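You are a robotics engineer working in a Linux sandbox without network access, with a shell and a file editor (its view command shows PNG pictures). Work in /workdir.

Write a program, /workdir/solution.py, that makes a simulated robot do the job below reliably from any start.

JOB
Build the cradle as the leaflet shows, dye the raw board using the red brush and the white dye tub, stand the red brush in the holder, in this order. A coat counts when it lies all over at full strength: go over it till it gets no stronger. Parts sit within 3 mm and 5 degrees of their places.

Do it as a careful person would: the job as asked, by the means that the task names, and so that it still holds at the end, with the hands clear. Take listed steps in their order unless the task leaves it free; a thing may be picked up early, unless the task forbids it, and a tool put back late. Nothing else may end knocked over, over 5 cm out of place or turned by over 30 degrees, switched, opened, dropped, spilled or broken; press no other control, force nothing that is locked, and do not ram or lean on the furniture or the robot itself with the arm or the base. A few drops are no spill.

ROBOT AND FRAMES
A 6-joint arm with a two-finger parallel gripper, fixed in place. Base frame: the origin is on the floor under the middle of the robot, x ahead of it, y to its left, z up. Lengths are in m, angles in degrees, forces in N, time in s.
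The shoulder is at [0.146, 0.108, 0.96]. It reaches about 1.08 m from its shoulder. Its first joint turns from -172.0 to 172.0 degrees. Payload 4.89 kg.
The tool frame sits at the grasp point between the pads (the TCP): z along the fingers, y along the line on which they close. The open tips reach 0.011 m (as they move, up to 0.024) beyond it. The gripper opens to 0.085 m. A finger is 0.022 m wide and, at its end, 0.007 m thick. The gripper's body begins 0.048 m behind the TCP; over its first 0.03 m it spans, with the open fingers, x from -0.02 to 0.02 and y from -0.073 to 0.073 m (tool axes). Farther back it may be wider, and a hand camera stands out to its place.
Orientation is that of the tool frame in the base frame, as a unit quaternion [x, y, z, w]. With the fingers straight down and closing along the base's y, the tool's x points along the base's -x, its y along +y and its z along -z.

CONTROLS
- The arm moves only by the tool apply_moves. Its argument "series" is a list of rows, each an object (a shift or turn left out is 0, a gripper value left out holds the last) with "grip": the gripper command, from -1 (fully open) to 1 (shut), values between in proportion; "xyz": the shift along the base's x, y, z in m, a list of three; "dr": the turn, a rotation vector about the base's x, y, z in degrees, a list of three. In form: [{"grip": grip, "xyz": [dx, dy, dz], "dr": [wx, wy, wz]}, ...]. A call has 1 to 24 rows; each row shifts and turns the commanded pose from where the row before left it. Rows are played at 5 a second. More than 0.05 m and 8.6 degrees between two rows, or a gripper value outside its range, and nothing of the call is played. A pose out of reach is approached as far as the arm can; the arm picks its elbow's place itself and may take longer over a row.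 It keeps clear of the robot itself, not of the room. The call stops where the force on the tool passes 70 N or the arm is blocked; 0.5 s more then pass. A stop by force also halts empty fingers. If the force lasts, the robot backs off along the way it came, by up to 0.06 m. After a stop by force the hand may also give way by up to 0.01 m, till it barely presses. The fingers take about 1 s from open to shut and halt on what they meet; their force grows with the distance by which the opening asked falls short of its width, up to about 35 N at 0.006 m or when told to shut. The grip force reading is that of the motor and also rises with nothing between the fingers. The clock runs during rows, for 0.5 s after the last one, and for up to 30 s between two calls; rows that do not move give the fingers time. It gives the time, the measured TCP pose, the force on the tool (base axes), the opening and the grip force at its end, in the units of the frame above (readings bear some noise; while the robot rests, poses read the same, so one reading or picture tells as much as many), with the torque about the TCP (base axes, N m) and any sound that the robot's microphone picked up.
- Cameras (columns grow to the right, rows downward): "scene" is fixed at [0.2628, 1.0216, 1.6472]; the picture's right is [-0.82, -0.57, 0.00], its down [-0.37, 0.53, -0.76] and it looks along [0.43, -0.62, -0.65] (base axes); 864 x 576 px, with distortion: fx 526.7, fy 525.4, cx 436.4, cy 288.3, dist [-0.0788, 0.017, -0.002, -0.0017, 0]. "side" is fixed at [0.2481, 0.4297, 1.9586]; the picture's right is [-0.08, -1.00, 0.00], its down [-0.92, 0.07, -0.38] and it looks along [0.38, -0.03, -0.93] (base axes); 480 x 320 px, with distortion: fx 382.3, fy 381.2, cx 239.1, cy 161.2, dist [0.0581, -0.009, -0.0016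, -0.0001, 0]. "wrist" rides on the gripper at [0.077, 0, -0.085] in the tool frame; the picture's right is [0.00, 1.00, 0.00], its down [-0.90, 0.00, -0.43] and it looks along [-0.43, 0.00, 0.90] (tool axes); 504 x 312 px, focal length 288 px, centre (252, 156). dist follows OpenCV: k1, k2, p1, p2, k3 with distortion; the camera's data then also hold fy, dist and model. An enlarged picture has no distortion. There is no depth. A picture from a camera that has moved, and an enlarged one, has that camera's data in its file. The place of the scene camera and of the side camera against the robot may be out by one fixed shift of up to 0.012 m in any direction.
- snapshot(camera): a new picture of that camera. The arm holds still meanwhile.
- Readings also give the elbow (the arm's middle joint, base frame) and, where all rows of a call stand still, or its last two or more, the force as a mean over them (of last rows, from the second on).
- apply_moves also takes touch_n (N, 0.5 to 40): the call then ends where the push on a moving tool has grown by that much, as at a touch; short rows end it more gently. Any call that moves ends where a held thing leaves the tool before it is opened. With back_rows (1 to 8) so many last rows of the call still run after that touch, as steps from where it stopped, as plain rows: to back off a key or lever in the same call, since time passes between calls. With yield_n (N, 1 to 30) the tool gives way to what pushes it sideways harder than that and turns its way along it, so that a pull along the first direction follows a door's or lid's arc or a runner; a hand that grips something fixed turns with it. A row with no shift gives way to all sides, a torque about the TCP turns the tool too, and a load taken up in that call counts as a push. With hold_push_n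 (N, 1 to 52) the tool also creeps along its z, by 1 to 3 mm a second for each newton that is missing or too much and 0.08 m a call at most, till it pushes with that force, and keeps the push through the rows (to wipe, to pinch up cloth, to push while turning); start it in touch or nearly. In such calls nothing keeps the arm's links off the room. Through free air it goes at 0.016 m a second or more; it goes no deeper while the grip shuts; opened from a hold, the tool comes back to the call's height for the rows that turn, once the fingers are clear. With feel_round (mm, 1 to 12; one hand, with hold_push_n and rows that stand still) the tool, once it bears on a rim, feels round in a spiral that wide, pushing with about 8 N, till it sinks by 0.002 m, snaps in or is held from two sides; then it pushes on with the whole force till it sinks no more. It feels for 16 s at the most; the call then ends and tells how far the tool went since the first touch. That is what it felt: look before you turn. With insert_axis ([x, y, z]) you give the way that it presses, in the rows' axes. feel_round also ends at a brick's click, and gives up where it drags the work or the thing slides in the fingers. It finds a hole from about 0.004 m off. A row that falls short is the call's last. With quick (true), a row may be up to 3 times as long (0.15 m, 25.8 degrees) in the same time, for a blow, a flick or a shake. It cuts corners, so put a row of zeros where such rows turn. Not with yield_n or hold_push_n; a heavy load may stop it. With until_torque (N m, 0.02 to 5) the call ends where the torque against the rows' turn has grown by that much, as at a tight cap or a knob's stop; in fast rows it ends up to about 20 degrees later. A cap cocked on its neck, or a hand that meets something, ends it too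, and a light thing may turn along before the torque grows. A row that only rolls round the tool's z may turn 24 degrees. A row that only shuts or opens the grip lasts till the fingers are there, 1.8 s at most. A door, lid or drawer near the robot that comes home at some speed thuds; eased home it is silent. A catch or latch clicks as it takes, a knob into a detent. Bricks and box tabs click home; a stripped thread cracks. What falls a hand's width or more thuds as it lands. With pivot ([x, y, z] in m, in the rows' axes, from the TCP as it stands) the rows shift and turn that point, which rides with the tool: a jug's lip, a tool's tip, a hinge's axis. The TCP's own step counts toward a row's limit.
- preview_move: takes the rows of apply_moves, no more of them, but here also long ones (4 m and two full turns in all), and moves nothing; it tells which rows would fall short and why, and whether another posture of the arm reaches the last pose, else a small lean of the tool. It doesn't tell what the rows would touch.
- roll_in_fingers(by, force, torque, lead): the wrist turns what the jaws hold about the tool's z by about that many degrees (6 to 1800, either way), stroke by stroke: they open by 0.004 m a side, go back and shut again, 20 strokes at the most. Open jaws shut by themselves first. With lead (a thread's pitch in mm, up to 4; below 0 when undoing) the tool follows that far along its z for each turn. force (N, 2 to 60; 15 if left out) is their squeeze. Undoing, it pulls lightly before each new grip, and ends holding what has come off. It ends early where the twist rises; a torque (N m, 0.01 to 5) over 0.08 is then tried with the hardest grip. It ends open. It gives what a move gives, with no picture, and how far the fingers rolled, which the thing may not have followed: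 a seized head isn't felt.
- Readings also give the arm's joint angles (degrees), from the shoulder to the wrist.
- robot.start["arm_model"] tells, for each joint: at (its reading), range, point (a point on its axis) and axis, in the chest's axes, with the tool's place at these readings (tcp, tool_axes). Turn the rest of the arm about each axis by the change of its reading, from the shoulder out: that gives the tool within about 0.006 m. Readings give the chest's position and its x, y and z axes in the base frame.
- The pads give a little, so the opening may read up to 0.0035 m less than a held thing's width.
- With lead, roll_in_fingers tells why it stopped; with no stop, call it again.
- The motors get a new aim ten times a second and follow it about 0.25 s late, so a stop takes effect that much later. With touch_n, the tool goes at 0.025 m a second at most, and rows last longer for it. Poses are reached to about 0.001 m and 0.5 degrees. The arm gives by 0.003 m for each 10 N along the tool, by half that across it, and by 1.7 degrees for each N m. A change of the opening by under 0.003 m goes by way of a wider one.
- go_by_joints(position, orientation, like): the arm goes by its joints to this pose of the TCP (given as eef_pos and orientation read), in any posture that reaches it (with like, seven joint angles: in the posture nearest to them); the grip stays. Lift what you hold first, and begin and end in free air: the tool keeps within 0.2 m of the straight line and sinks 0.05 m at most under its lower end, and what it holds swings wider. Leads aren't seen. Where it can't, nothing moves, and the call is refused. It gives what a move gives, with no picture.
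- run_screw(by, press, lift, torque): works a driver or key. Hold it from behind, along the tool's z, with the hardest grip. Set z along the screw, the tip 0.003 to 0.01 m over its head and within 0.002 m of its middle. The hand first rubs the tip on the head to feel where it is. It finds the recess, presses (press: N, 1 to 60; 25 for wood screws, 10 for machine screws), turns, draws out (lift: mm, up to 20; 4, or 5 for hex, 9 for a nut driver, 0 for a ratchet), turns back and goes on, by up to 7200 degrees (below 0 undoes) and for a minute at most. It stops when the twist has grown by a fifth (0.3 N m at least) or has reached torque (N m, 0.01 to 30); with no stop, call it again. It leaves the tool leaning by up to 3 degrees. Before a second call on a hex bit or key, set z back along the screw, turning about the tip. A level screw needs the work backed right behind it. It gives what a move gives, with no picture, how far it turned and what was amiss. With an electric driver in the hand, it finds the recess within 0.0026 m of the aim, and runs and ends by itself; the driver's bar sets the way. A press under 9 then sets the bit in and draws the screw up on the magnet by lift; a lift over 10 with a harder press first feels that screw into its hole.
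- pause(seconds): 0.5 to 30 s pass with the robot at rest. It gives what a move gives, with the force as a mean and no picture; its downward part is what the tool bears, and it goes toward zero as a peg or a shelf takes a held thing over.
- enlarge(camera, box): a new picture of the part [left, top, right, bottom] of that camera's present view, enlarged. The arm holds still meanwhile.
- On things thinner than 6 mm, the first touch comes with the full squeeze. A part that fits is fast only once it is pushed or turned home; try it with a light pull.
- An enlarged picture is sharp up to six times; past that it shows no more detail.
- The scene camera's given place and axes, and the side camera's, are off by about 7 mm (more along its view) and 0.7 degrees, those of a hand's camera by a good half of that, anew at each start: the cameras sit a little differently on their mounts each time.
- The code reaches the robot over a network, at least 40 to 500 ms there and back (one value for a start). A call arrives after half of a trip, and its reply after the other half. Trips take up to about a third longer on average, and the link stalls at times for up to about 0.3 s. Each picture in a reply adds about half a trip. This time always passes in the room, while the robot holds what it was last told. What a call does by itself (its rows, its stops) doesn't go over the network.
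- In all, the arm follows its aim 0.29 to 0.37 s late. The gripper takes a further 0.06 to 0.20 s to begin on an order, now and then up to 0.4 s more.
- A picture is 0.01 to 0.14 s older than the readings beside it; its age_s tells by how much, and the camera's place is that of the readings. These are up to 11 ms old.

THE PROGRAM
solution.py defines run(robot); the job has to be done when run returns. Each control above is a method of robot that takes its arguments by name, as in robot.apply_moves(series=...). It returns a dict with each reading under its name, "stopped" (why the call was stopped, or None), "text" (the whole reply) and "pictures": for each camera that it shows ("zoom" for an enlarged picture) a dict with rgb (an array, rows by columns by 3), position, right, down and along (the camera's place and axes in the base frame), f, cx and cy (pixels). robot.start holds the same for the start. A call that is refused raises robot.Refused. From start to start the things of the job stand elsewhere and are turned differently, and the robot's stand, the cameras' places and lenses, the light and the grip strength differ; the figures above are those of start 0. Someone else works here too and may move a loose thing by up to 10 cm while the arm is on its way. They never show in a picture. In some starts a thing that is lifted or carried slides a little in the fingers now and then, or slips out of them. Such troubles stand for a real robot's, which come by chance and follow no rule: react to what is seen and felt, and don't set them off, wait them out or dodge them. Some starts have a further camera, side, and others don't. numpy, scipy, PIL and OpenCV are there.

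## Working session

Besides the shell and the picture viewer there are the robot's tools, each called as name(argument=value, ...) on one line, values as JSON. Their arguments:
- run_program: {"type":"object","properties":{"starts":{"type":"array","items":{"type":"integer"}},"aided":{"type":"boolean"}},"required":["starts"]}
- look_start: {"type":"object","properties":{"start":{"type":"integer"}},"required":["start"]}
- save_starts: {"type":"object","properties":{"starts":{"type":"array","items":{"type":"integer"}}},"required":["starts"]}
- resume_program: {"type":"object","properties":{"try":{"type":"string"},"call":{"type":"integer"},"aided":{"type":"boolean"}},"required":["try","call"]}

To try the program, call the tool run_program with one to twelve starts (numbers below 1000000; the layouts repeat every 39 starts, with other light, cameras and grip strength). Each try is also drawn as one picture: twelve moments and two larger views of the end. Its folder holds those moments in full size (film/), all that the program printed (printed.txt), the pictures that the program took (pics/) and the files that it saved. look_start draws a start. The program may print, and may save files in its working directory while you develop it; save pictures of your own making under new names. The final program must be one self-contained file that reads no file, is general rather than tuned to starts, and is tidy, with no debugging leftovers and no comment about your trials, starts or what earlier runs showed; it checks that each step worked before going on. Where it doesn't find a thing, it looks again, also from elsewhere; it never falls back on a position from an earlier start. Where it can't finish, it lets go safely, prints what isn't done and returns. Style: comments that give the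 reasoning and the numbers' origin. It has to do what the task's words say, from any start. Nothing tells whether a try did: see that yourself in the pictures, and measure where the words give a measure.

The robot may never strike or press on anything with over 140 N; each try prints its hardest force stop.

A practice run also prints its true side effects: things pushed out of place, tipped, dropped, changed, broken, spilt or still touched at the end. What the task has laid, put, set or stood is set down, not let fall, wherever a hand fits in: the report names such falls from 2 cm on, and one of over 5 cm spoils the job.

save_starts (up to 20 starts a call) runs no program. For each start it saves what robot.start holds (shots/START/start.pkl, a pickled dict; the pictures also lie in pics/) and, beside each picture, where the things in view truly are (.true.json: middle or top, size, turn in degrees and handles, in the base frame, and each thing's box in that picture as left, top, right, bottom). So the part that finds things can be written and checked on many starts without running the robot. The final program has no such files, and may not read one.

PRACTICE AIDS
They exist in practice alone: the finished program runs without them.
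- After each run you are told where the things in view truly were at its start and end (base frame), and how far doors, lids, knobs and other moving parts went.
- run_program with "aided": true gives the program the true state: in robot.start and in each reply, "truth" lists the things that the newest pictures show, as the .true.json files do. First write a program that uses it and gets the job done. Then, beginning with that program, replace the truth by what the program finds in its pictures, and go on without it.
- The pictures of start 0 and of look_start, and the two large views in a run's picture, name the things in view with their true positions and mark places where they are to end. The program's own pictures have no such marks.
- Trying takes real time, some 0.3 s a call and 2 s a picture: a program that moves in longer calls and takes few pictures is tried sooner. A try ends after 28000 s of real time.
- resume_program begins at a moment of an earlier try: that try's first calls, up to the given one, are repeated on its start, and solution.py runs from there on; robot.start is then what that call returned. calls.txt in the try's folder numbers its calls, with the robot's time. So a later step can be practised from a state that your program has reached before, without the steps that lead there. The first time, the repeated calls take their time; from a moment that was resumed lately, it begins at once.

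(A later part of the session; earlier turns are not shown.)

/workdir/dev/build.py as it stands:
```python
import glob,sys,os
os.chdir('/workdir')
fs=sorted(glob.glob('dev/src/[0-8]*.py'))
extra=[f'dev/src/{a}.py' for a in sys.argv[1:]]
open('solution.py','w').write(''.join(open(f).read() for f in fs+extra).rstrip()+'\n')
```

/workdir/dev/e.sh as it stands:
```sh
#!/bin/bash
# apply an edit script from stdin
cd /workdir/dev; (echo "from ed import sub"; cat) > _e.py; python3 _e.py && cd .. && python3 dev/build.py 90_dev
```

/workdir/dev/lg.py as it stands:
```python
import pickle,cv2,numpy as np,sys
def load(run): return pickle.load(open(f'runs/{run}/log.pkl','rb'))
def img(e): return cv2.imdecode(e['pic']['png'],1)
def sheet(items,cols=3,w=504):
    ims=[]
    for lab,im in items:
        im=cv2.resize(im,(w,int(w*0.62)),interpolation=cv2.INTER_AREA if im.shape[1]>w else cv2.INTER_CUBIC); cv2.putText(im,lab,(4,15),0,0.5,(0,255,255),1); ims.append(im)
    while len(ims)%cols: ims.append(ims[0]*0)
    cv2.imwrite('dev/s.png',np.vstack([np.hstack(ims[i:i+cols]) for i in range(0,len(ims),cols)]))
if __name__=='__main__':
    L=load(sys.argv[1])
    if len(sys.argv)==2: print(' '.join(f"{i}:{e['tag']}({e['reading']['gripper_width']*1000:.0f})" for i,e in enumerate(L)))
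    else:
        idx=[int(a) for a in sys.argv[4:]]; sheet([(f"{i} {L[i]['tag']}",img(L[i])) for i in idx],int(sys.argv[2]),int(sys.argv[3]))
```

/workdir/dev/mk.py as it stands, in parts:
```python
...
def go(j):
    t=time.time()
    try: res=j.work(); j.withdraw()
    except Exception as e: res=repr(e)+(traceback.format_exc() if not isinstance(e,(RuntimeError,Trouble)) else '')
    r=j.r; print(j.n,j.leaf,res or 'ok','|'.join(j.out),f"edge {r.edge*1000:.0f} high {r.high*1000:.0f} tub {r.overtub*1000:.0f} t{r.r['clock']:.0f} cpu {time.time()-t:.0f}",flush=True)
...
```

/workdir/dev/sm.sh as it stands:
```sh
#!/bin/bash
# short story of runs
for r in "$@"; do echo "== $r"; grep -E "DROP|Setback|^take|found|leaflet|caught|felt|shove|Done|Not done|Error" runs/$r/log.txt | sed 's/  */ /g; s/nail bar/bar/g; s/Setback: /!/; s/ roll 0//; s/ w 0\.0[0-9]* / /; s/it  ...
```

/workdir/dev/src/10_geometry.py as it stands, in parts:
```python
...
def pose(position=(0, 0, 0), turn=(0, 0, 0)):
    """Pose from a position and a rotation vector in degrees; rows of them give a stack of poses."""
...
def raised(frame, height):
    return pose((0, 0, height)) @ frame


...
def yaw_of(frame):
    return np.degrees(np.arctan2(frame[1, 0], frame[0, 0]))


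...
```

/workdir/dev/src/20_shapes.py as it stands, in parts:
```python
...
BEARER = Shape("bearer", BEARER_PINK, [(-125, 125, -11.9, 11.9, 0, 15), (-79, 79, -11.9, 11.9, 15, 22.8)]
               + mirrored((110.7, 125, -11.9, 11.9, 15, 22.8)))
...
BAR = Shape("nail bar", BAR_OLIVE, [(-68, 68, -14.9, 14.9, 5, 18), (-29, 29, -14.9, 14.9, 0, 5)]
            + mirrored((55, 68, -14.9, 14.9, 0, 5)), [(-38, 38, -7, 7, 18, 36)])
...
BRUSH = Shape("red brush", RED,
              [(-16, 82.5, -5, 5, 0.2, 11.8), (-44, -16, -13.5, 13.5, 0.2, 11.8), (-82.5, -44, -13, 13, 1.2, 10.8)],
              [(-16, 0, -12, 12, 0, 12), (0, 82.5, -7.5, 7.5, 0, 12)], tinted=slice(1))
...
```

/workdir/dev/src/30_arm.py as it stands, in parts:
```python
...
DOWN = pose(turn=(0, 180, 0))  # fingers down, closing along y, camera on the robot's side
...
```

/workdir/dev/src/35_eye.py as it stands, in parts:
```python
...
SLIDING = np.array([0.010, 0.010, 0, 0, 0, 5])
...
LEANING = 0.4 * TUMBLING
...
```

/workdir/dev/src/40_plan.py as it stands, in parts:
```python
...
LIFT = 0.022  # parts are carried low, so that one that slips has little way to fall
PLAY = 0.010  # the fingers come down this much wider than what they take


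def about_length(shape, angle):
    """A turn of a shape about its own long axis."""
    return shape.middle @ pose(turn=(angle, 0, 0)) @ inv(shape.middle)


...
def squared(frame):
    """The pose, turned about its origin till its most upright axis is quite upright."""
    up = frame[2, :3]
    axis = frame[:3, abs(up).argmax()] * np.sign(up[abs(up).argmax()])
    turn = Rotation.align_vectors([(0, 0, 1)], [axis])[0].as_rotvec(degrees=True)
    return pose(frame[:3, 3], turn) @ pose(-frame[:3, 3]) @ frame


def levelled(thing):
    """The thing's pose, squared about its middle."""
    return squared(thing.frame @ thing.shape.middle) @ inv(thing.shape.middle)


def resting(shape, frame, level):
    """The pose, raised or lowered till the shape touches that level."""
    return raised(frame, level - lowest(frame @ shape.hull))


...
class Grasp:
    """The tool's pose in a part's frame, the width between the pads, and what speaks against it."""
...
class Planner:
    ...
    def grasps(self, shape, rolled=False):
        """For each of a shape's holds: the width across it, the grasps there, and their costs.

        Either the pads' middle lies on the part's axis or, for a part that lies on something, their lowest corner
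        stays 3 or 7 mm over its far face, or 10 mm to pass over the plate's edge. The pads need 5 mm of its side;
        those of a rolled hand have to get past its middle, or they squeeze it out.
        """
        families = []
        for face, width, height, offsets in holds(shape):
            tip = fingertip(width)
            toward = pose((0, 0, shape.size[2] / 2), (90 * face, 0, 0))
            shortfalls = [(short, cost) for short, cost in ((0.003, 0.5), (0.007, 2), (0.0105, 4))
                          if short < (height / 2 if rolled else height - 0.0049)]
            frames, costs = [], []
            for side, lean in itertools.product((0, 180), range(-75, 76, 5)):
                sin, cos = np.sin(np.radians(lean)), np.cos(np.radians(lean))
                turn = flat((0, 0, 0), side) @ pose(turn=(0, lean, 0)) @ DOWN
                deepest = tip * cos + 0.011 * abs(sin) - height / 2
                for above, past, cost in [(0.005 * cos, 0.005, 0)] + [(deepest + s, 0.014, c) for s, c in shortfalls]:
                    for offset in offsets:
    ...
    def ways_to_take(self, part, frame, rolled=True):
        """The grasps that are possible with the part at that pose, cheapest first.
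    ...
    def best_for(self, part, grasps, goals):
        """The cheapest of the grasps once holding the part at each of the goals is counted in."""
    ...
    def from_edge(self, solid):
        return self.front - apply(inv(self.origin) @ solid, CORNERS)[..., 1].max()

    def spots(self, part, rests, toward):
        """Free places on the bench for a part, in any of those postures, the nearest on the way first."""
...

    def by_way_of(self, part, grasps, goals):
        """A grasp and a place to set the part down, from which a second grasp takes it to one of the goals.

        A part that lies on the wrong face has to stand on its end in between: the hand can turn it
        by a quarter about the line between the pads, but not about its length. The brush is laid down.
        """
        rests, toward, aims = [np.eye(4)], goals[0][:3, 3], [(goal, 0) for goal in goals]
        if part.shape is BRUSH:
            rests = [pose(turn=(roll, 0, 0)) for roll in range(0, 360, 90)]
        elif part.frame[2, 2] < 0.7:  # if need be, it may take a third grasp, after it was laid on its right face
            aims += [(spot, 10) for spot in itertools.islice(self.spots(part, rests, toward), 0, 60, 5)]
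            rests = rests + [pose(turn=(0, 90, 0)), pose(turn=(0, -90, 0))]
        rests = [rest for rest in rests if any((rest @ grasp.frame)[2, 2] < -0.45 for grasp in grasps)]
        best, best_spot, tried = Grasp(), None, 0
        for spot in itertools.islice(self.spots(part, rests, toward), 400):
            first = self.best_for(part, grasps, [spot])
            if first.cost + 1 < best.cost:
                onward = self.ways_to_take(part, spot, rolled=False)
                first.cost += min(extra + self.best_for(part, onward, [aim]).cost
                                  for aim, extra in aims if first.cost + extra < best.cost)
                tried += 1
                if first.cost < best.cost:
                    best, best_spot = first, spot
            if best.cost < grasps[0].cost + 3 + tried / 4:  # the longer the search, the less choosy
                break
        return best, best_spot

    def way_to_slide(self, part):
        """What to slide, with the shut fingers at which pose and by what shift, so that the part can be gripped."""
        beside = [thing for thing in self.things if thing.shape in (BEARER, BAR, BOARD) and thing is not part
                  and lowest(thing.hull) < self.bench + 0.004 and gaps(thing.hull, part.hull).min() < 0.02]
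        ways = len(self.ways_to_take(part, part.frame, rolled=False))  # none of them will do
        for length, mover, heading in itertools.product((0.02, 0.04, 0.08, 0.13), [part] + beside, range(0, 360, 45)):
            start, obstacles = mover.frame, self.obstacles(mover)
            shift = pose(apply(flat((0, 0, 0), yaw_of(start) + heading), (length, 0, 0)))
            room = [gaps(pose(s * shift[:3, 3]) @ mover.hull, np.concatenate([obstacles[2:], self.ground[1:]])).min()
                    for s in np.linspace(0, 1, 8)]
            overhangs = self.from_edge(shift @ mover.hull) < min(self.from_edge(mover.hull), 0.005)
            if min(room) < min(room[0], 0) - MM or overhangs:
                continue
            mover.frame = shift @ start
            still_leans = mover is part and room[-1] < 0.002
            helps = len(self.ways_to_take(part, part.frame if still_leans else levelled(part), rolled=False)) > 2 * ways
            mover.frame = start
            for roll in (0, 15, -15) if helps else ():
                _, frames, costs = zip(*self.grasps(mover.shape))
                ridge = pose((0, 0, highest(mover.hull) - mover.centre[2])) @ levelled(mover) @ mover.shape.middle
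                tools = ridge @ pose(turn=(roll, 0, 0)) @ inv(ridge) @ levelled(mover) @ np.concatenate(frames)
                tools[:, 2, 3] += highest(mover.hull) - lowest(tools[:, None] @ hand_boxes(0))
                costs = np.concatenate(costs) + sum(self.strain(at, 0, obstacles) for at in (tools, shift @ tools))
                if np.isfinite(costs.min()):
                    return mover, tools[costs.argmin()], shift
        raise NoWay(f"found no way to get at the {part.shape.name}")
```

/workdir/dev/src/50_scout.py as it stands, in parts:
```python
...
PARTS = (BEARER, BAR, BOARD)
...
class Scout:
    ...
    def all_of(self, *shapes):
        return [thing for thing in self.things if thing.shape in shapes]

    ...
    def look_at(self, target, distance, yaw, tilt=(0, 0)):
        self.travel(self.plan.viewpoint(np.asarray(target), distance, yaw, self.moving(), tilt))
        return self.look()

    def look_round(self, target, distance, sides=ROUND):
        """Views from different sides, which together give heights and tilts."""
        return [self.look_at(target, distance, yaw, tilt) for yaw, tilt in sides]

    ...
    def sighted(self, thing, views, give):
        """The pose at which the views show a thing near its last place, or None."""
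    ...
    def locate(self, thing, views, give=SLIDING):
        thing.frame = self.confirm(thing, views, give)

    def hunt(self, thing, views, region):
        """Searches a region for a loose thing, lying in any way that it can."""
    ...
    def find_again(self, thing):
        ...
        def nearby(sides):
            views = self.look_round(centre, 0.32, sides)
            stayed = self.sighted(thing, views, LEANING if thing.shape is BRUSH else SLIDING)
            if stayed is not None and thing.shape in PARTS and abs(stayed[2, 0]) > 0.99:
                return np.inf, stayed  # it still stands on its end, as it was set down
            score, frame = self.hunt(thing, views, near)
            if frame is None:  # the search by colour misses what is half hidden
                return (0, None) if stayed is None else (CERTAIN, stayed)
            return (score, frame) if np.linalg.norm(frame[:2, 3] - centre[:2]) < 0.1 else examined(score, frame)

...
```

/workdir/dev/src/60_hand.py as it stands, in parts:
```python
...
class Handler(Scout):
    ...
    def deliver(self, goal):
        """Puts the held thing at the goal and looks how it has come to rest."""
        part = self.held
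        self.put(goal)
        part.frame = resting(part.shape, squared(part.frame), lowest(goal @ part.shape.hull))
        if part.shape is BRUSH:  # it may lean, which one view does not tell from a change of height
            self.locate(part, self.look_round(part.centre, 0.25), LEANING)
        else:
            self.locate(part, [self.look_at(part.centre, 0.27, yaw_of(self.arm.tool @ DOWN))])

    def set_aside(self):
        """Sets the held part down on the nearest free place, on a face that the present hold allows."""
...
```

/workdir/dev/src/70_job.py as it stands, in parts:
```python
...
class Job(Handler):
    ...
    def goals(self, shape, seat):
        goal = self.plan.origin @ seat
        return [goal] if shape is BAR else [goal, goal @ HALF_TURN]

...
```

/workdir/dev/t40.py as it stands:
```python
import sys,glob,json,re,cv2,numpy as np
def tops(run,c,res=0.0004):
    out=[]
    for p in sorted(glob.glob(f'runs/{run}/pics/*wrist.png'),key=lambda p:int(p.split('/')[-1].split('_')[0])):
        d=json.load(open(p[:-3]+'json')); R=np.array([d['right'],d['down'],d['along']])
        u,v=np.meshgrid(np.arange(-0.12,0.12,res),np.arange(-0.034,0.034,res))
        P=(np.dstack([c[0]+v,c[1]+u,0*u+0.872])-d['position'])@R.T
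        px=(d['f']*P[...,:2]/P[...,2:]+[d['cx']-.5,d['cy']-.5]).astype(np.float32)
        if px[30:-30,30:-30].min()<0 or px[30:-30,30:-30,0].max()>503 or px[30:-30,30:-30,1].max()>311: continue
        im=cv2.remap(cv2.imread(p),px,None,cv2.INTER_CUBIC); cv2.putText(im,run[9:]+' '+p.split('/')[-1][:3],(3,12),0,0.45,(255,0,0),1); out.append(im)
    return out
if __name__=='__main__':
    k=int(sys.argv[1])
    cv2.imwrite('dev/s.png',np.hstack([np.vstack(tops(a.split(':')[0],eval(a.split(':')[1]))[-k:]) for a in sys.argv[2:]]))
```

View /workdir/dev/s.png

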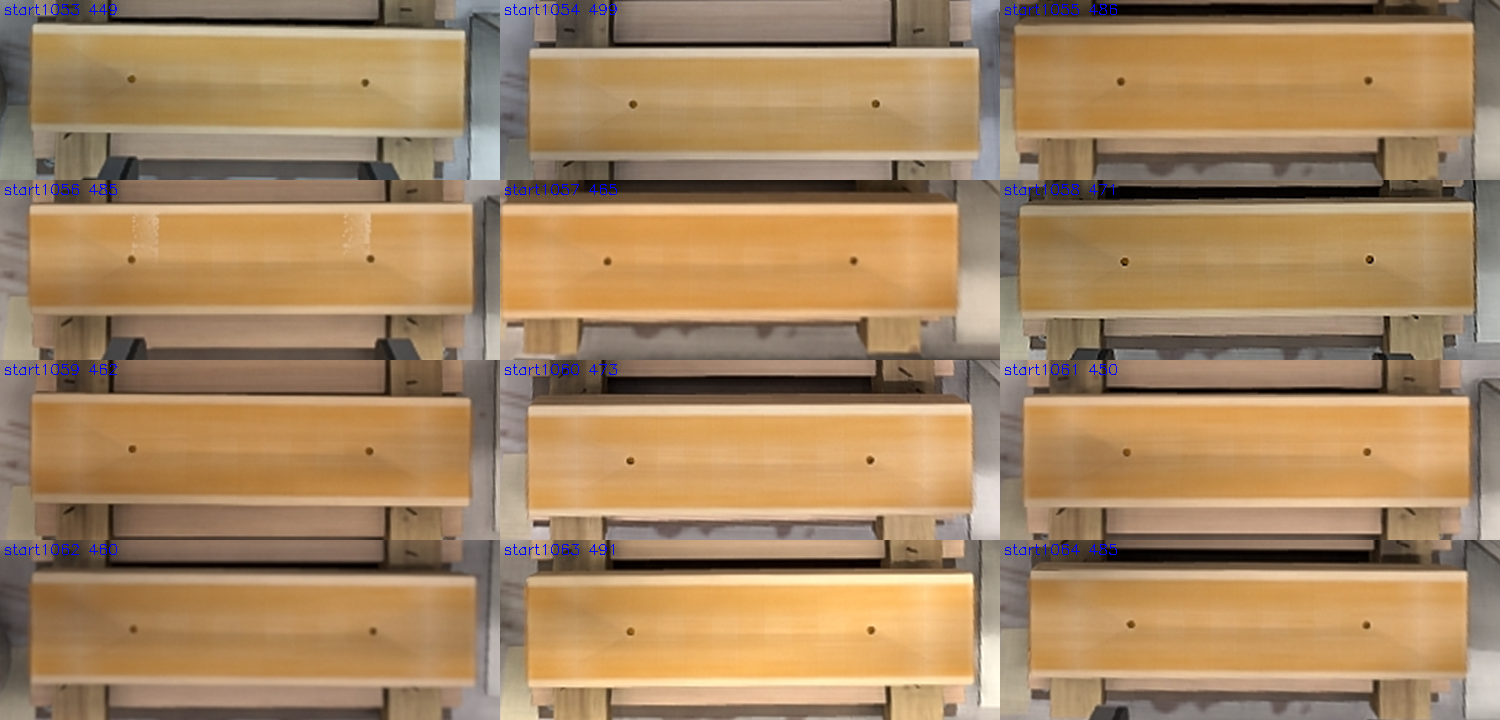

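```bash
cd /workdir && cat dev/src/94_lane.py dev/src/98_coat.py; python3 dev/t40.py 5 "061_start1056:(0.755,0.241)" "061_start1062:(0.804,0.241)"
```

```text
_dye=Job.dye
def _dye2(self):
    _dye(self)
    if self.coated and not getattr(self,'extra',0):
        self.extra=1; b=self.occupant(*SEATS[-1])
        self.dip(); self.paint(b,0); self.measure_coat(b)
        self.dip(); self.paint(b,0.021); self.paint(b,-0.021); self.measure_coat(b)
Job.dye=_dye2
# test: from a finished job, does more and other brushing change the coat?
LIMIT[0]=9999
_C,_TUB,_MARKS=__ARGS__
def _coat_work(s):
    O=flat((*_C,0.8),90); H=flat((_C[0]+0.0228,_C[1]-0.305,0.8),0); arm=s.arm
    s.things+=[Thing(PLATE,O),Thing(LEAFLET,O@flat((0.361,0.05,0),180)@PROPPED),Thing(HOLDER,H),Thing(BRUSH,H@IN_HOLDER),Thing(TUB,flat((*_TUB,0.8),0))]+[Thing(sh,O@seat) for sh,seat in SEATS]
    s.plan.lay_out(O); s.plan.front=0.2; board=s.things[-1]; arm.grip(WIDE_OPEN)
    V=[s.look_at(board.place,0.32,yaw,tilt) for yaw,tilt in ((90,(25,0)),(90,(0,0)),(0,(0,-20)),(-90,(0,0)),(-90,(-25,0)))]
    s.eye.balance(V)
    for t in s.things: t.unsure=False
    for reach in (8,6,3): print(s.eye.fit(BOARD,board.frame,V,0.05*SLIDING,s.others(board),reach,calibrate=True)[1])
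    s.take_brush()
    def tool(x,y,h): return s.upright_at(apply(board.frame,(x,y,BOARD.size[2]+h)))@s.grasp
    def stroke(points,step=0.006,push=5):
        s.dip(); x,y=points[0]; s.travel(tool(x,y,0.02)); s.measure_hold(); free=arm.force[2]; arm.settle(tool(x,y,0.004),MM)
        for _ in range(20):
            if arm.force[2]-free>1.5: break
            arm.straight(tool(x,y,arm.tool[2,3]-tool(x,y,0)[2,3]-MM))
        for x,y in points[1:]:
            aim=tool(x,y,0); aim[2,3]=arm.tool[2,3]; arm.straight(aim,step,hold_push_n=push,insert_axis=[0,0,-1])
        arm.straight(raised(arm.tool,0.02),0.01)
    print('base'); s.measure_coat(board)
    for m in _MARKS: stroke([(m+dx,y) for dx in(-0.006,0,0.006) for y in(-0.017,0.017)]+[(m+dx,y) for y in(0.014,-0.014) for dx in (-0.02,0.02,-0.02,0.02)],0.003)
    print('marks'); s.measure_coat(board)
    for y in (0.024,-0.024,0): stroke([(x*0.108,y) for x in (0,.7,1,0,-.7,-1,0,.7,1,0,-.7,-1,0)],0.008,3.5)
    print('edges'); s.measure_coat(board)
    s.dip(); s.travel(tool(0,0.047,0.02)); s.measure_hold(); free=arm.force; arm.settle(tool(0,0.046,0.005),MM); arm.settle(tool(0,0.046,-0.011),MM); y=0.046
    while y>0.036 and np.linalg.norm((arm.force-free)[:2])<0.7: y-=0.0007; arm.straight(tool(0,y,-0.011)); arm.play([{}]*6)
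    print('side at',y,arm.force-free)
    for x in (0.03,0.06,0.03,0,-0.03,-0.06,-0.03,0,0.03,0.06,0): arm.straight(tool(x,y,-0.011),0.006); y-=0.0002
    arm.straight(tool(0,0.046,-0.011)); arm.straight(tool(0,0.046,0.03))
    with contextlib.suppress(Trouble): s.measure_coat(board)
    s.stand_brush()
    for yaw,tilt in ((0,(0,0)),(0,(0,-35))): s.look_at(board.centre,0.2,yaw,tilt)
    return []
Job.work=_coat_work
```

View /workdir/dev/s.png

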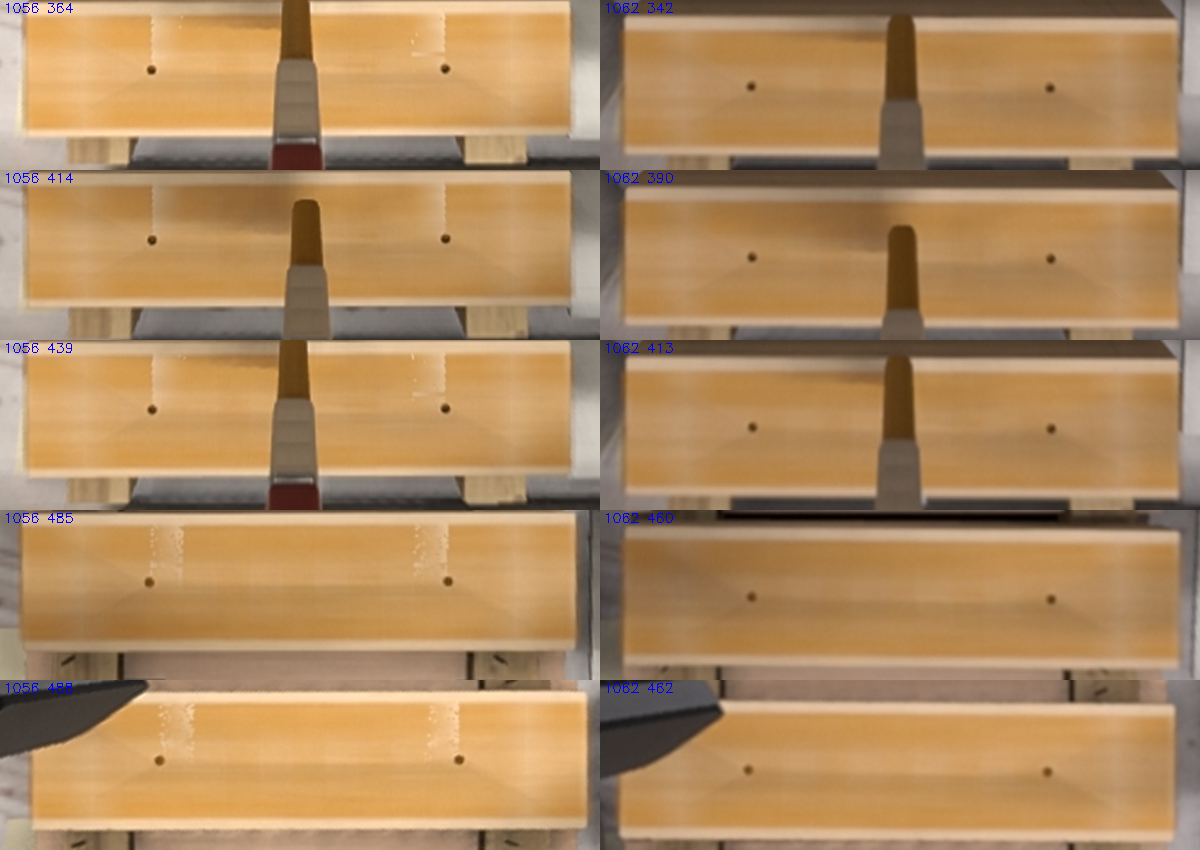

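```bash
cd /workdir && for f in $(grep -l '^edges' runs/*/log.txt); do echo $f; grep -E "^base|^marks|^edges|^side|coat" $f; done; r=$(dirname $(grep -l '^edges' runs/*/log.txt | tail -1)); python3 - <<EOF
import glob,cv2,numpy as np
P=sorted(glob.glob('$r/pics/*wrist.png'),key=lambda p:int(p.split('/')[-1].split('_')[0]))[-2:]
cv2.imwrite('dev/s.png',cv2.resize(np.hstack([cv2.imread(p) for p in P]),None,fx=1.5,fy=1.5,interpolation=cv2.INTER_CUBIC))
EOF
```

```text
runs/049_start35/log.txt
base
   coat #12 [50, 53, 55, 54, 52, 50, 47, 48, 50, 48, 54, 54, 53, 53, 52, 51]
marks
   coat #17 [51, 53, 55, 53, 52, 50, 48, 48, 53, 52, 56, 55, 55, 55, 54, 51]
edges
   coat #24 [51, 53, 55, 53, 52, 50, 48, 49, 53, 53, 57, 57, 55, 55, 54, 52]
side at 0.039700000000000006 [-0.83 -0.33 -0.12]
   coat #27 [47, 49, 51, 50, 49, 47, 45, 46, 43, 35, 46, 46, 44, 44, 43, 42]
```

View /workdir/dev/s.png

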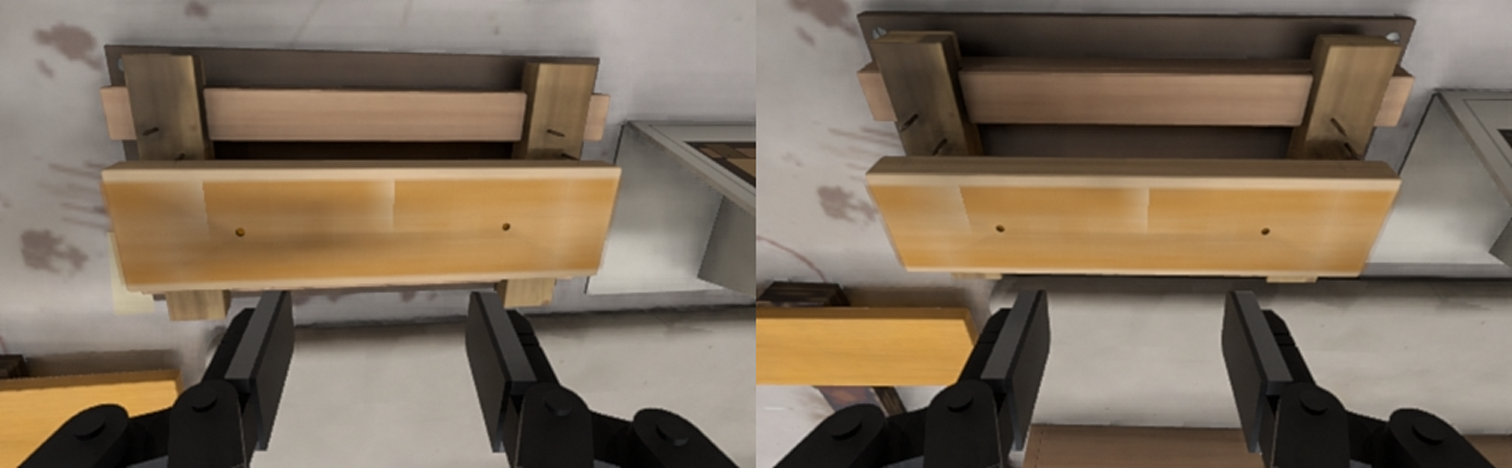

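```bash
cd /workdir && for b in 048 051 054 059 060 061; do for r in runs/${b}_start*; do f=$r/log.txt; [ -f $f ] || f=$r/printed.txt; n=$(grep -c 'slipped out' $f); [ $n -gt 0 ] && echo "$r slips $n staged $(grep -c staged $f) $(grep -B3 'slipped out' $f | grep -E 'hold|take' | sed 's/.*\] \(bearer\|nail bar\|board\|red brush\).*/\1/; s/take \([a-z ]*\) t=.*/\1/' | uniq | tr '\n' ,) $(grep 'found q' $f | sed 's/.*tilt/tilt/' | grep ^tilt | tr '\n' ,)"; done; done; W=150 N=60 dev/sm.sh 060_start1046 | tail -40
```

```text
runs/048_start33 slips 2 staged 0  
runs/048_start34 slips 1 staged 0  
runs/051_start1007 slips 1 staged 0  
runs/051_start1013 slips 1 staged 0  
runs/054_start1026 slips 3 staged 2 bearer,nail bar, tilt 90/90,tilt 90/90,
runs/054_start1030 slips 1 staged 0 board, 
runs/059_start1038 slips 2 staged 1 board,red brush, tilt 90/90,
runs/060_start1041 slips 1 staged 0 nail bar, 
runs/060_start1042 slips 1 staged 0 bearer, 
runs/060_start1046 slips 2 staged 1 bearer, tilt 90/90,
runs/060_start1047 slips 1 staged 1 bearer, tilt 88/90,
runs/061_start1054 slips 1 staged 0  
runs/061_start1055 slips 1 staged 0  
runs/061_start1063 slips 1 staged 0  
== 060_start1046
 leaflet [361.3 35.3 0. ] -90.3 
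take bearer t=34.8 cost 0.6 at [ 2. 0. 28.] z [ 0.01 0.17 -0.98]
!slip
 found q0.73 [0.673 0.33 0.812] bearer err [ 1.3 0.5 -0. ] yaw -0.3 tilt 90/90
take bearer t=96.4 cost 0.7 at [ 4. 0. 29.] z [ 0.07 0.25 -0.97]
take bearer t=150.5 cost 5.9 at [-23. -17. 11.] z [ 0. 0.5 -0.87]
!slip
!did not find the bearer again
Not done: the cradle is not complete; the coat is not known to be at full strength; the bearer was lost from sight
```

```bash
cd /workdir && cat dev/mk.py; cat dev/t3.py; cat dev/sm.sh
```

```text
# kinematic mock: the planner and the job's logic on true layouts, with perfect seeing
import sys,pickle,json,glob,time,traceback; sys.path[:0]=['.','dev']
import solution as S
from solution import *
class Rob:
    class Refused(Exception): pass
    def __init__(s,n):
        s.start=pickle.load(open(f'shots/{n}/start.pkl','rb')); s.r={k:s.start[k] for k in('eef_pos','orientation','gripper_width','ft_force')}; s.r['stopped']=None; s.r['text']=''; s.r['clock']=0; s.calls=0; s.w=0; s.j=None; s.minroom=1; s.edge=1; s.high=0; s.overtub=0
    def apply_moves(s,series,**k):
        assert 1<=len(series)<=24; p=np.array(s.r['eef_pos']); R=Rotation.from_quat(s.r['orientation']); s.r=dict(s.r); s.calls+=1; j=s.j
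        for row in series:
            assert np.linalg.norm(row.get('xyz',0))<=0.05 and np.linalg.norm(row.get('dr',0))<=8.6
            p=p+row.get('xyz',0); R=Rotation.from_rotvec(row.get('dr',[0,0,0]),degrees=True)*R
            if 'grip' in row: s.r['gripper_width']=max((1-row['grip'])*0.0425,s.w if row['grip']==1 else 0)
            T=pose(p,R.as_rotvec(degrees=True)); assert j.arm.spare_reach(T)[0]>-0.002,'reach'
            if j.held:
                c=(T@inv(j.grasp)@j.held.shape.middle)[:3,3]; s.edge=min(s.edge,j.plan.front-apply(inv(j.plan.origin),c)[1])
                if j.held.shape is not BRUSH:
                    s.h1=max(getattr(s,'h1',0),lowest(T@inv(j.grasp)@j.held.shape.hull)-0.8); s.high=max(s.high,s.h1); s.overtub+=np.linalg.norm(row.get('xyz',0))*(np.linalg.norm(c[:2]-j.all_of(TUB)[0].place[:2])<0.06)
        s.r['eef_pos']=p; s.r['orientation']=R.as_quat(); s.r['clock']+=len(series)*0.2+0.8; return s.r
    def pause(s,seconds): return s.r
def truth(n):
    T={}
    for f in glob.glob(f'shots/{n}/pics/*.true.json'):
        for x in json.load(open(f))['things']:
            if 'centre' in x: T[x['name'],tuple(x['centre'])]=x
    return list(T.values())
def desc(g,F):
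    T=F@g.frame; return f"c{g.cost:.1f} r{g.roll} t{np.degrees(np.arccos(-T[2,2])):.0f}"
class Mock(Job):
    def __init__(s,n,leaf=(361,37),say=False):
        r=Rob(n); super().__init__(r); s.eye.fit=lambda sh,f,*a,**k:(f,1); r.j=s; s.r=r; s.n=n; s.leaf=leaf; s.out=[]; s.say=say
    def survey(s):
        T=truth(s.n); h=[x for x in T if 'brush' in x['name']][0]['centre']; O=flat((h[0]-0.0228,h[1]+0.305,0.8),90)
        s.things+=[Thing(PLATE,O),Thing(LEAFLET,O@flat((s.leaf[0]*MM,s.leaf[1]*MM,0),180)@PROPPED),Thing(HOLDER,flat((h[0],h[1],0.8),0)),Thing(BRUSH,flat((h[0],h[1],0.8),0)@IN_HOLDER)]
        for x in T:
            for k,sh,dy in (('bearer',BEARER,0),('bar',BAR,90),('board',BOARD,0),('tub',TUB,0)):
                if x['name'].endswith(k): s.things.append(Thing(sh,flat((*x['centre'][:2],0.8),x['yaw']+dy)))
        s.plan.lay_out(O); s.plan.front=0.205; s.sweep(*SWEEPS[0])
        for yaw,tilt in ((90,(25,0)),(90,(0,0)),(0,(0,-20)),(-90,(0,0)),(-90,(-25,0))): s.look_at(O[:3,3],0.32,yaw,tilt)
    def look(s):
        if s.held: s.held.frame=s.arm.tool@inv(s.grasp)
    def confirm(s,t,*a): t.unsure=False; return t.frame
    def orient(s,shape,frame,*a): return frame,0
    def measure_hold(s,**k): s.look()
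    def find_again(s,t): s.look_round(t.place,0.32); t.unsure=False
    def take(s,p,g):
        s.r.w=g.width; s.out.append(p.shape.name[-5:]+' '+desc(g,p.frame)); super().take(p,g)
    def press_home(s,goal):
        s.out[-1]+=f' h{getattr(s.r,"h1",0)*1000:.0f}'; s.r.h1=0
        s.arm.straight(goal@s.grasp); return 0
    def paint(s,board,lane):
        tool=lambda x,h:s.upright_at(apply(board.frame,(x,lane,BOARD.size[2]+h)))@s.grasp
        s.travel(tool(0,0.02))
    def measure_coat(s,board):
        class Stop(Exception): pass
        def mh(): raise Stop
        s.measure_hold=mh
        try: super().measure_coat(board)
        except Stop: pass
        del s.measure_hold
        if not s.shades: s.out.append(str((apply(inv(s.plan.origin)@s.arm.tool@inv(s.grasp),TIP)*1000).round()))
        return np.full(16,0.5*bool(s.shades))
    def recover(s,*a):
        s.bad=getattr(s,'bad',0)+1
        if s.bad>2: raise RuntimeError('stuck')
        super().recover(*a)
def go(j):
    t=time.time()
    try: res=j.work(); j.withdraw()
    except Exception as e: res=repr(e)+(traceback.format_exc() if not isinstance(e,(RuntimeError,Trouble)) else '')
    r=j.r; print(j.n,j.leaf,res or 'ok','|'.join(j.out),f"edge {r.edge*1000:.0f} high {r.high*1000:.0f} tub {r.overtub*1000:.0f} t{r.r['clock']:.0f} cpu {time.time()-t:.0f}",flush=True)
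if __name__=='__main__':
    leaf=eval(sys.argv[1])
    for n in (map(int,sys.argv[2:]) if sys.argv[2:] else range(25)): go(Mock(n,leaf))
# replay of hunts on look_round triples of a log: every loose thing near the middle is searched as if lost
import sys,time; sys.path[:0]=['.','dev']
import lg,pickle,solution as S
from solution import *
from solution import _truth_of
SH={s.name:s for s in (PLATE,LEAFLET,HOLDER,BRUSH,TUB,BOARD,BEARER,BAR)}
class R:
    def __init__(s,n): s.start=pickle.load(open(f'shots/{n%39}/start.pkl','rb'))
def state(run,e):
    j=Job(R(int(run.split('start')[1]))); j.eye.given_mount=e['mount']; j.eye.correction=e['correction']; j.eye.white=e['white']; j.plan.lay_out(e['origin']); j.plan.front=0.2
    for n,f,u in e['things']: t=Thing(SH[n],f); t.unsure=u; j.things.append(t)
    return j
def view(j,e,i=0):
    p=dict(e['pic']); p['rgb']=lg.img(e)[:,:,::-1].copy(); v=View(j.eye,p,e['reading']['gripper_width']); v.index=i; return v
if __name__=='__main__':
    run=sys.argv[1]; L=lg.load(run)
    for i in map(int,sys.argv[2:]):
        j=state(run,L[i]); V=[view(j,L[k],k) for k in(i,i+1,i+2)]; T=[x for k in(i,i+1,i+2) for x in L[k]['truth']]
        cam=V[1].camera; c=cam[:3,3]+cam[:3,2]*(0.83-cam[2,3])/cam[2,2]
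        lost=[t for t in j.things if t.unsure]
        for t in lost+[t for t in j.all_of(TUB,BRUSH,*PARTS) if not t.unsure and np.linalg.norm(t.centre[:2]-c[:2])<0.16]:
            t0=time.time(); sc,f=j.hunt(t,V,pose(c)@boxes((-200,200,-200,200,-30,130))[0])
            print(run,i,'LOST' if t.unsure else '',t.shape.name,round(float(sc),2),f'{np.linalg.norm(f[:2,3]-c[:2])*1000:.0f}mm '+_truth_of(Thing(t.shape,f),T,0) if f is not None else None,f'{time.time()-t0:.0f}s',flush=True)
            if t.unsure and f is not None and sc>CERTAIN: t.frame,t.unsure=f,False
#!/bin/bash
# short story of runs
for r in "$@"; do echo "== $r"; grep -E "DROP|Setback|^take|found|leaflet|caught|felt|shove|Done|Not done|Error" runs/$r/log.txt | sed 's/  */ /g; s/nail bar/bar/g; s/Setback: /!/; s/ roll 0//; s/ w 0\.0[0-9]* / /; s/it slipped out of the fingers/slip/; s/ F \[.*//' | cut -c1-${W:-84} | uniq | head -${N:-60}; done
```

```bash
cd /workdir && python3 - <<'EOF'
import re
p='dev/src/40_plan.py'; s=open(p).read()
a=s.index('    def by_way_of('); b=s.index('    def way_to_slide(')
s=s[:a]+'''    def by_way_of(self, part, grasps, goals):
        """A grasp and a place to set the part down, from which another grasp takes it on to one of the goals.

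        The hand cannot roll a part from one face to the next, as the lower finger would meet the bench.
        So a part that lies on a wrong face is set down on its edge, past its balance, and left to tip over.
        """
        wrong = 0 if part.shape is BRUSH else quarters_off(part.frame)
        rolls = [0, 90, 180, 270] if part.shape is BRUSH else [0]
        if wrong:  # from a cramped place it may first have to be moved as it lies
            rolls += [side * (90 * wrong - tip) for tip in (TIP_OVER, 0) for side in (1, -1)]
        rests = [pose(turn=(roll, 0, 0)) for roll in rolls]
        rests = [rest for rest in rests if any((rest @ grasp.frame)[2, 2] < -0.45 for grasp in grasps)]
        best, best_spot, tried = Grasp(), None, 0
        for spot in itertools.islice(self.spots(part, rests, goals[0][:3, 3]), 400):
            first = self.best_for(part, grasps, [raised(spot, 0.0025)])  # an opening finger may graze the bench
            at_rest = resting(part.shape, squared(spot), self.bench)
            left = quarters_off(at_rest) if wrong else 0
            first.cost += 10 * left
            if first.cost + 1 < best.cost:
                onward = self.ways_to_take(part, at_rest, rolled=False)
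                costs = [self.best_for(part, onward, [goal]).cost for goal in goals]
                if wrong and onward:  # it may take yet another stage
                    costs.append(onward[0].cost + (0 if left else 10))
                first.cost += min(costs)
                tried += 1
                if first.cost < best.cost:
                    best, best_spot = first, spot
            if best.cost < grasps[0].cost + 3 + tried / 4:  # the longer the search, the less choosy
                break
        return best, best_spot

'''+s[b:]
open(p,'w').write(s)
EOF
dev/e.sh <<'EOF'
sub('40','''PLAY = 0.010  # the fingers come down this much wider than what they take
''','''PLAY = 0.010  # the fingers come down this much wider than what they take
TIP_OVER = 53  # degrees: the nearly square bearer balances on its edge at up to 45
''')
sub('40','''def levelled(thing):''','''def quarters_off(frame):
    """By how many quarter turns a part is off its right face."""
    return round(np.degrees(np.arccos(np.clip(frame[2, 2], -1, 1))) / 90)


def levelled(thing):''')
sub('40','''        stays 3 or 7 mm over its far face, or 10 mm to pass over the plate's edge. The pads need 5 mm of its side;
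        those of a rolled hand have to get past its middle, or they squeeze it out.
''','''        stays 3 or 7 mm over its far face, 10 mm to pass over the plate's edge, or 16 mm to tip it over. The pads
        need 5 mm of its side; those of a rolled hand have to get past its middle, or they squeeze it out.
''')
sub('40','(0.007, 2), (0.0105, 4))','(0.007, 2), (0.0105, 4), (0.016, 5))')
sub('60','''            self.locate(part, [self.look_at(part.centre, 0.27, yaw_of(self.arm.tool @ DOWN))])
''','''            self.locate(part, [self.look_at(part.centre, 0.27, yaw_of(self.arm.tool @ DOWN))])
''')
sub('60','''            self.locate(part, self.look_round(part.centre, 0.25), LEANING)
        else:
''','''            self.locate(part, self.look_round(part.centre, 0.25), LEANING)
        elif goal[2, 2] < 0.9:  # it was left to tip over, and only a search tells which face it lies on now
            part.unsure = True
        else:
''')
sub('50','''            stayed = self.sighted(thing, views, LEANING if thing.shape is BRUSH else SLIDING)
            if stayed is not None and thing.shape in PARTS and abs(stayed[2, 0]) > 0.99:
                return np.inf, stayed  # it still stands on its end, as it was set down
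            score, frame = self.hunt(thing, views, near)
            if frame is None:  # the search by colour misses what is half hidden
''','''            score, frame = self.hunt(thing, views, near)
            if frame is None:  # the search by colour misses what is half hidden
                stayed = self.sighted(thing, views, LEANING if thing.shape is BRUSH else SLIDING)
''')
EOF
cat > dev/mk2.py <<'EOF'
# mock with one bearer and one bar on a wrong face
from mk import *
class M2(Mock):
    def survey(s):
        super().survey(); rng=np.random.default_rng(s.n)
        for sh in (BEARER,BAR):
            p=s.all_of(sh)[rng.integers(2)]; k=rng.choice([1,3,1,3,2]); p.frame=resting(sh,p.frame@about_length(sh,90*k),0.8); s.out.append(f'<{k}>')
    def dye(s): s.coated=True
    def put(s,goal):
        if goal[2,2]<0.9 or goal[2,3]<0.801: s.out[-1]+=f' >{np.degrees(np.arccos(np.clip(goal[2,2],-1,1))):.0f} e{s.plan.from_edge(goal@s.held.shape.hull)*1000:.0f}'
        super().put(goal)
for n in map(int,sys.argv[1:]): go(M2(n))
EOF
python3 dev/build.py; export OMP_NUM_THREADS=1; (timeout 500 python3 -W ignore dev/mk2.py 0 1 2 3 4 5 > dev/o1.txt 2>&1 & timeout 500 python3 -W ignore dev/mk2.py 6 7 8 9 10 11 > dev/o2.txt 2>&1; wait); cat dev/o1.txt dev/o2.txt | sed 's/earer /B/g; s/l bar /b/g; s/board //; s/brush //; s/ r0//g'
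```

```text
0 (361, 37) ok <3>|<3>|Bc0.6 t15 h111|Bc6.5 t5 >37 e99 h22|Bc0.6 t15 h31|bc6.2 t40 h52|bc8.1 t0 >37 e17 h22|bc0.5 t0 h52|c0.5 t0 h78 edge 11 high 111 tub 0 t279 cpu 58
1 (361, 37) ok <1>|<2>|Bc0.6 t15 h41|Bc6.3 t20 >37 e20 h65|Bc0.9 t15 h81|bc3.2 t40 h92|bc16.6 t0 >127 e99 h22|bc8.0 tnan >37 e98 h22|bc0.7 t0 h52|c0.5 t0 h78 edge 52 high 92 tub 0 t339 cpu 140
2 (361, 37) ok <3>|<3>|Bc0.6 t15 h41|Bc6.5 t5 >37 e99 h22|Bc0.6 t15 h31|bc3.9 t30 h77|bc8.0 t0 >37 e38 h22|bc0.8 t0 h52|c0.5 t0 h78 edge 50 high 78 tub 0 t295 cpu 39
3 (361, 37) ok <1>|<3>|Bc0.6 t15 h111|Bc6.2 t20 >37 e99 h22|Bc0.6 t15 h31|bc4.4 t25 h77|bc8.0 t0 >37 e63 h22|bc0.7 tnan h77|c0.5 t0 h78 edge 43 high 111 tub 0 t271 cpu 47
4 (361, 37) ok <2>|<1>|Bc0.8 t25 h41|Bc20.8 t0 >127 e69 h108|Bc6.2 t20 >37 e69 h22|Bc0.6 t15 h41|bc3.1 t40 h52|bc8.0 t0 >37 e25 h70|bc0.6 t0 h52|c0.5 t0 h78 edge -8 high 108 tub 0 t350 cpu 41
6 (361, 37) ok <1>|<3>|Bc0.6 t15 h41|Bc6.3 t15 >37 e20 h50|Bc0.9 t15 h51|bc4.4 t0 >0 e137 h70|bc3.5 t30 h52|bc8.1 tnan >37 e17 h22|bc1.0 t0 h52|c0.5 t0 h78 edge 52 high 78 tub 0 t338 cpu 80
7 (361, 37) ok <3>|<2>|Bc0.8 t25 h111|Bc6.1 t15 >37 e99 h22|Bc0.5 t10 h31|bc4.8 t25 h77|bc16.7 t0 >127 e55 h22|bc8.1 t0 >37 e55 h22|bc0.9 tnan h52|c0.5 t0 h78 edge 36 high 111 tub 0 t321 cpu 85
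8 (361, 37) ok <3>|<2>|Bc0.6 t15 h111|Bc6.2 t20 >37 e69 h22|Bc0.6 t15 h31|bc3.8 t30 h52|bc16.6 t0 >127 e99 h22|bc8.0 tnan >37 e98 h22|bc0.8 t0 h52|c0.5 t0 h78 edge 47 high 111 tub 0 t323 cpu 97
9 (361, 37) ok <2>|<3>|Bc1.9 t15 h41|Bc17.8 t35 >127 e39 h29|Bc6.2 t20 >37 e39 h22|Bc0.6 t15 h31|bc4.0 t40 h52|bc8.0 t0 >37 e55 h22|bc0.6 t0 h52|c0.5 t0 h78 edge -80 high 78 tub 0 t333 cpu 127
10 (361, 37) ok <2>|<3>|Bc0.6 t10 h111|Bc17.7 t10 >127 e69 h29|Bc6.1 t15 >37 e69 h22|Bc0.5 t10 h31|bc3.7 t30 h52|bc8.0 t0 >37 e25 h22|bc0.9 tnan h52|c0.5 t0 h78 edge -6 high 111 tub 0 t332 cpu 84
```

```bash
cd /workdir && dev/e.sh <<'EOF'
sub('40','''            left = quarters_off(at_rest) if wrong else 0
            first.cost += 10 * left
            if first.cost + 1 < best.cost:
''','''            if wrong:  # the part should gain a face by it, and have 7 cm of bench to tumble on
                first.cost += 10 * (quarters_off(at_rest) == wrong)
                first.cost += max(0.07 - self.from_edge(spot @ part.shape.hull), 0) / 0.015
            if first.cost + 1 < best.cost:
''')
sub('40','(0 if left else 10))','(0 if quarters_off(at_rest) else 5))')
sub('40','grasps[0].cost + 3 + tried / 4:','grasps[0].cost + (7 if wrong else 3) + tried / 4:')
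EOF
python3 - <<'EOF'
s=open('dev/mk2.py').read()
s=s.replace("        super().put(goal)","        super().put(goal); s.out[-1]+=f' E{s.r.edge*1000:.0f}'; s.r.edge=1")
open('dev/mk2.py','w').write(s)
EOF
python3 dev/build.py; export OMP_NUM_THREADS=1; (timeout 550 python3 -W ignore dev/mk2.py 0 1 2 3 4 5 12 13 > dev/o1.txt 2>&1 & timeout 550 python3 -W ignore dev/mk2.py 6 7 8 9 10 11 14 15 > dev/o2.txt 2>&1; wait); cat dev/o1.txt dev/o2.txt | sed 's/earer /B/g; s/l bar /b/g; s/board //; s/brush //; s/ r0//g; s/(361, 37)//; s/c0.5 t0 h78.*cpu/cpu/'
```

```text
0  ok <3>|<3>|Bc0.6 t15 h111 E23|Bc6.5 t5 >37 e99 h22 E115|Bc0.6 t15 h31 E108|bc6.2 t40 h52 E11|bc8.3 t0 >37 e98 h81 E77|bc0.8 tnan h52 E110|cpu 16
1  ok <1>|<2>|Bc0.6 t15 h41 E109|Bc6.6 t20 >37 e69 h30 E36|Bc0.6 t15 h41 E78|bc3.2 t40 h92 E53|bc6.6 t0 >127 e99 h22 E115|bc8.0 tnan >37 e98 h22 E115|bc0.7 t0 h52 E90|cpu 17
2  ok <3>|<3>|Bc0.6 t15 h41 E60|Bc6.5 t5 >37 e99 h22 E115|Bc0.6 t15 h31 E108|bc3.9 t30 h77 E69|bc8.2 t0 >37 e68 h22 E55|bc0.8 tnan h52 E80|cpu 13
3  ok <1>|<3>|Bc0.6 t15 h111 E43|Bc6.2 t20 >37 e99 h22 E114|Bc0.6 t15 h31 E108|bc4.4 t25 h77 E75|bc8.4 t0 >37 e63 h22 E69|bc0.7 tnan h77 E70|cpu 12
4  ok <2>|<1>|Bc0.8 t25 h41 E61|Bc11.8 t0 >127 e99 h63 E-18|Bc6.4 t20 >37 e99 h22 E115|Bc0.6 t15 h31 E108|bc3.1 t40 h52 E53|bc9.5 t25 >37 e137 h80 E197|bc0.5 tnan h52 E205|cpu 13
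5  ok <2>|<2>|Bc0.6 t15 h41 E49|Bc8.4 t35 >127 e99 h22 E109|Bc6.4 t20 >37 e99 h22 E115|Bc0.6 t15 h31 E108|bc4.7 t0 >0 e116 h22 E155|bc3.6 t30 h77 E129|bc7.1 t0 >127 e69 h22 E72|bc8.1 t0 >37 e68 h22 E85|bc0.8 t0 h62 E80|cpu 29
12  ok <3>|<2>|Bc0.8 t25 h151 E54|Bc6.3 t20 >37 e99 h22 E115|Bc0.6 t15 h81 E108|bc3.3 t40 h77 E27|bc6.9 t0 >127 e129 h37 E104|bc8.7 t0 >37 e128 h22 E145|bc1.5 t30 h52 E140|c0.6 t10 h78 E80 edge 1000 high 151 tub 0 t345 cpu 13
13  ok <2>|<2>|Bc0.9 t10 h111 E44|Bc7.8 t35 >127 e69 h29 E-8|Bc6.1 t15 >37 e69 h22 E85|Bc0.5 t10 h31 E58|bc3.8 t30 h52 E88|bc6.8 t0 >127 e137 h22 E195|bc8.5 t0 >37 e137 h31 E85|bc0.5 t0 h52 E205|cpu 16
6  ok <1>|<3>|Bc0.6 t15 h41 E107|Bc6.6 t15 >37 e69 h30 E33|Bc0.6 t15 h41 E78|bc4.4 t0 >0 e137 h70 E205|bc3.5 t30 h52 E205|bc8.7 tnan >37 e63 h22 E77|bc0.8 t0 h52 E90|cpu 21
7  ok <3>|<2>|Bc0.8 t25 h111 E36|Bc6.1 t15 >37 e99 h22 E113|Bc0.5 t10 h31 E108|bc4.8 t25 h77 E49|bc7.0 t0 >127 e129 h37 E100|bc8.0 t5 >37 e128 h22 E145|bc0.8 t5 h52 E120|cpu 13
8  ok <3>|<2>|Bc0.6 t15 h111 E47|Bc6.3 t20 >37 e69 h22 E85|Bc0.6 t15 h31 E78|bc3.8 t30 h52 E82|bc6.6 t0 >127 e99 h22 E94|bc8.0 tnan >37 e98 h22 E115|bc0.8 t0 h52 E70|cpu 14
9  ok <2>|<3>|Bc1.9 t15 h41 E109|Bc7.8 t35 >127 e69 h29 E-160|Bc6.3 t20 >37 e69 h22 E85|Bc0.6 t15 h41 E78|bc4.0 t40 h52 E53|bc8.5 t0 >37 e128 h41 E70|bc1.0 t10 h52 E137|cpu 15
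10  ok <2>|<3>|Bc0.6 t10 h111 E43|Bc8.5 t10 >127 e99 h29 E-4|Bc6.1 t15 >37 e99 h22 E115|Bc0.5 t10 h31 E108|bc3.7 t30 h52 E115|bc8.5 t0 >37 e68 h31 E63|bc0.8 tnan h52 E80|cpu 16
11  ok <1>|<1>|Bc4.1 r5 t15 h40 E126|Bc6.6 t20 >37 e69 h30 E-167|Bc0.6 t15 h41 E78|bc4.8 t25 h52 E113|bc8.1 t0 >37 e68 h22 E85|bc0.8 tnan h52 E80|cpu 11
14  ok <2>|<3>|Bc0.6 t15 h41 E110|Bc7.4 t35 >127 e69 h22 E50|Bc6.2 t15 >37 e69 h22 E85|Bc0.6 t15 h41 E78|bc3.2 t40 h52 E84|bc8.5 t0 >37 e68 h81 E81|bc0.8 tnan h52 E80|cpu 13
15  ok <3>|<2>|Bc0.6 t15 h41 E55|Bc6.2 t20 >37 e99 h22 E109|Bc0.6 t15 h31 E108|bc3.2 t40 h62 E68|bc8.7 t10 >127 e129 h38 E103|bc8.7 t0 >37 e128 h22 E145|bc1.5 t30 h52 E100|cpu 15
```

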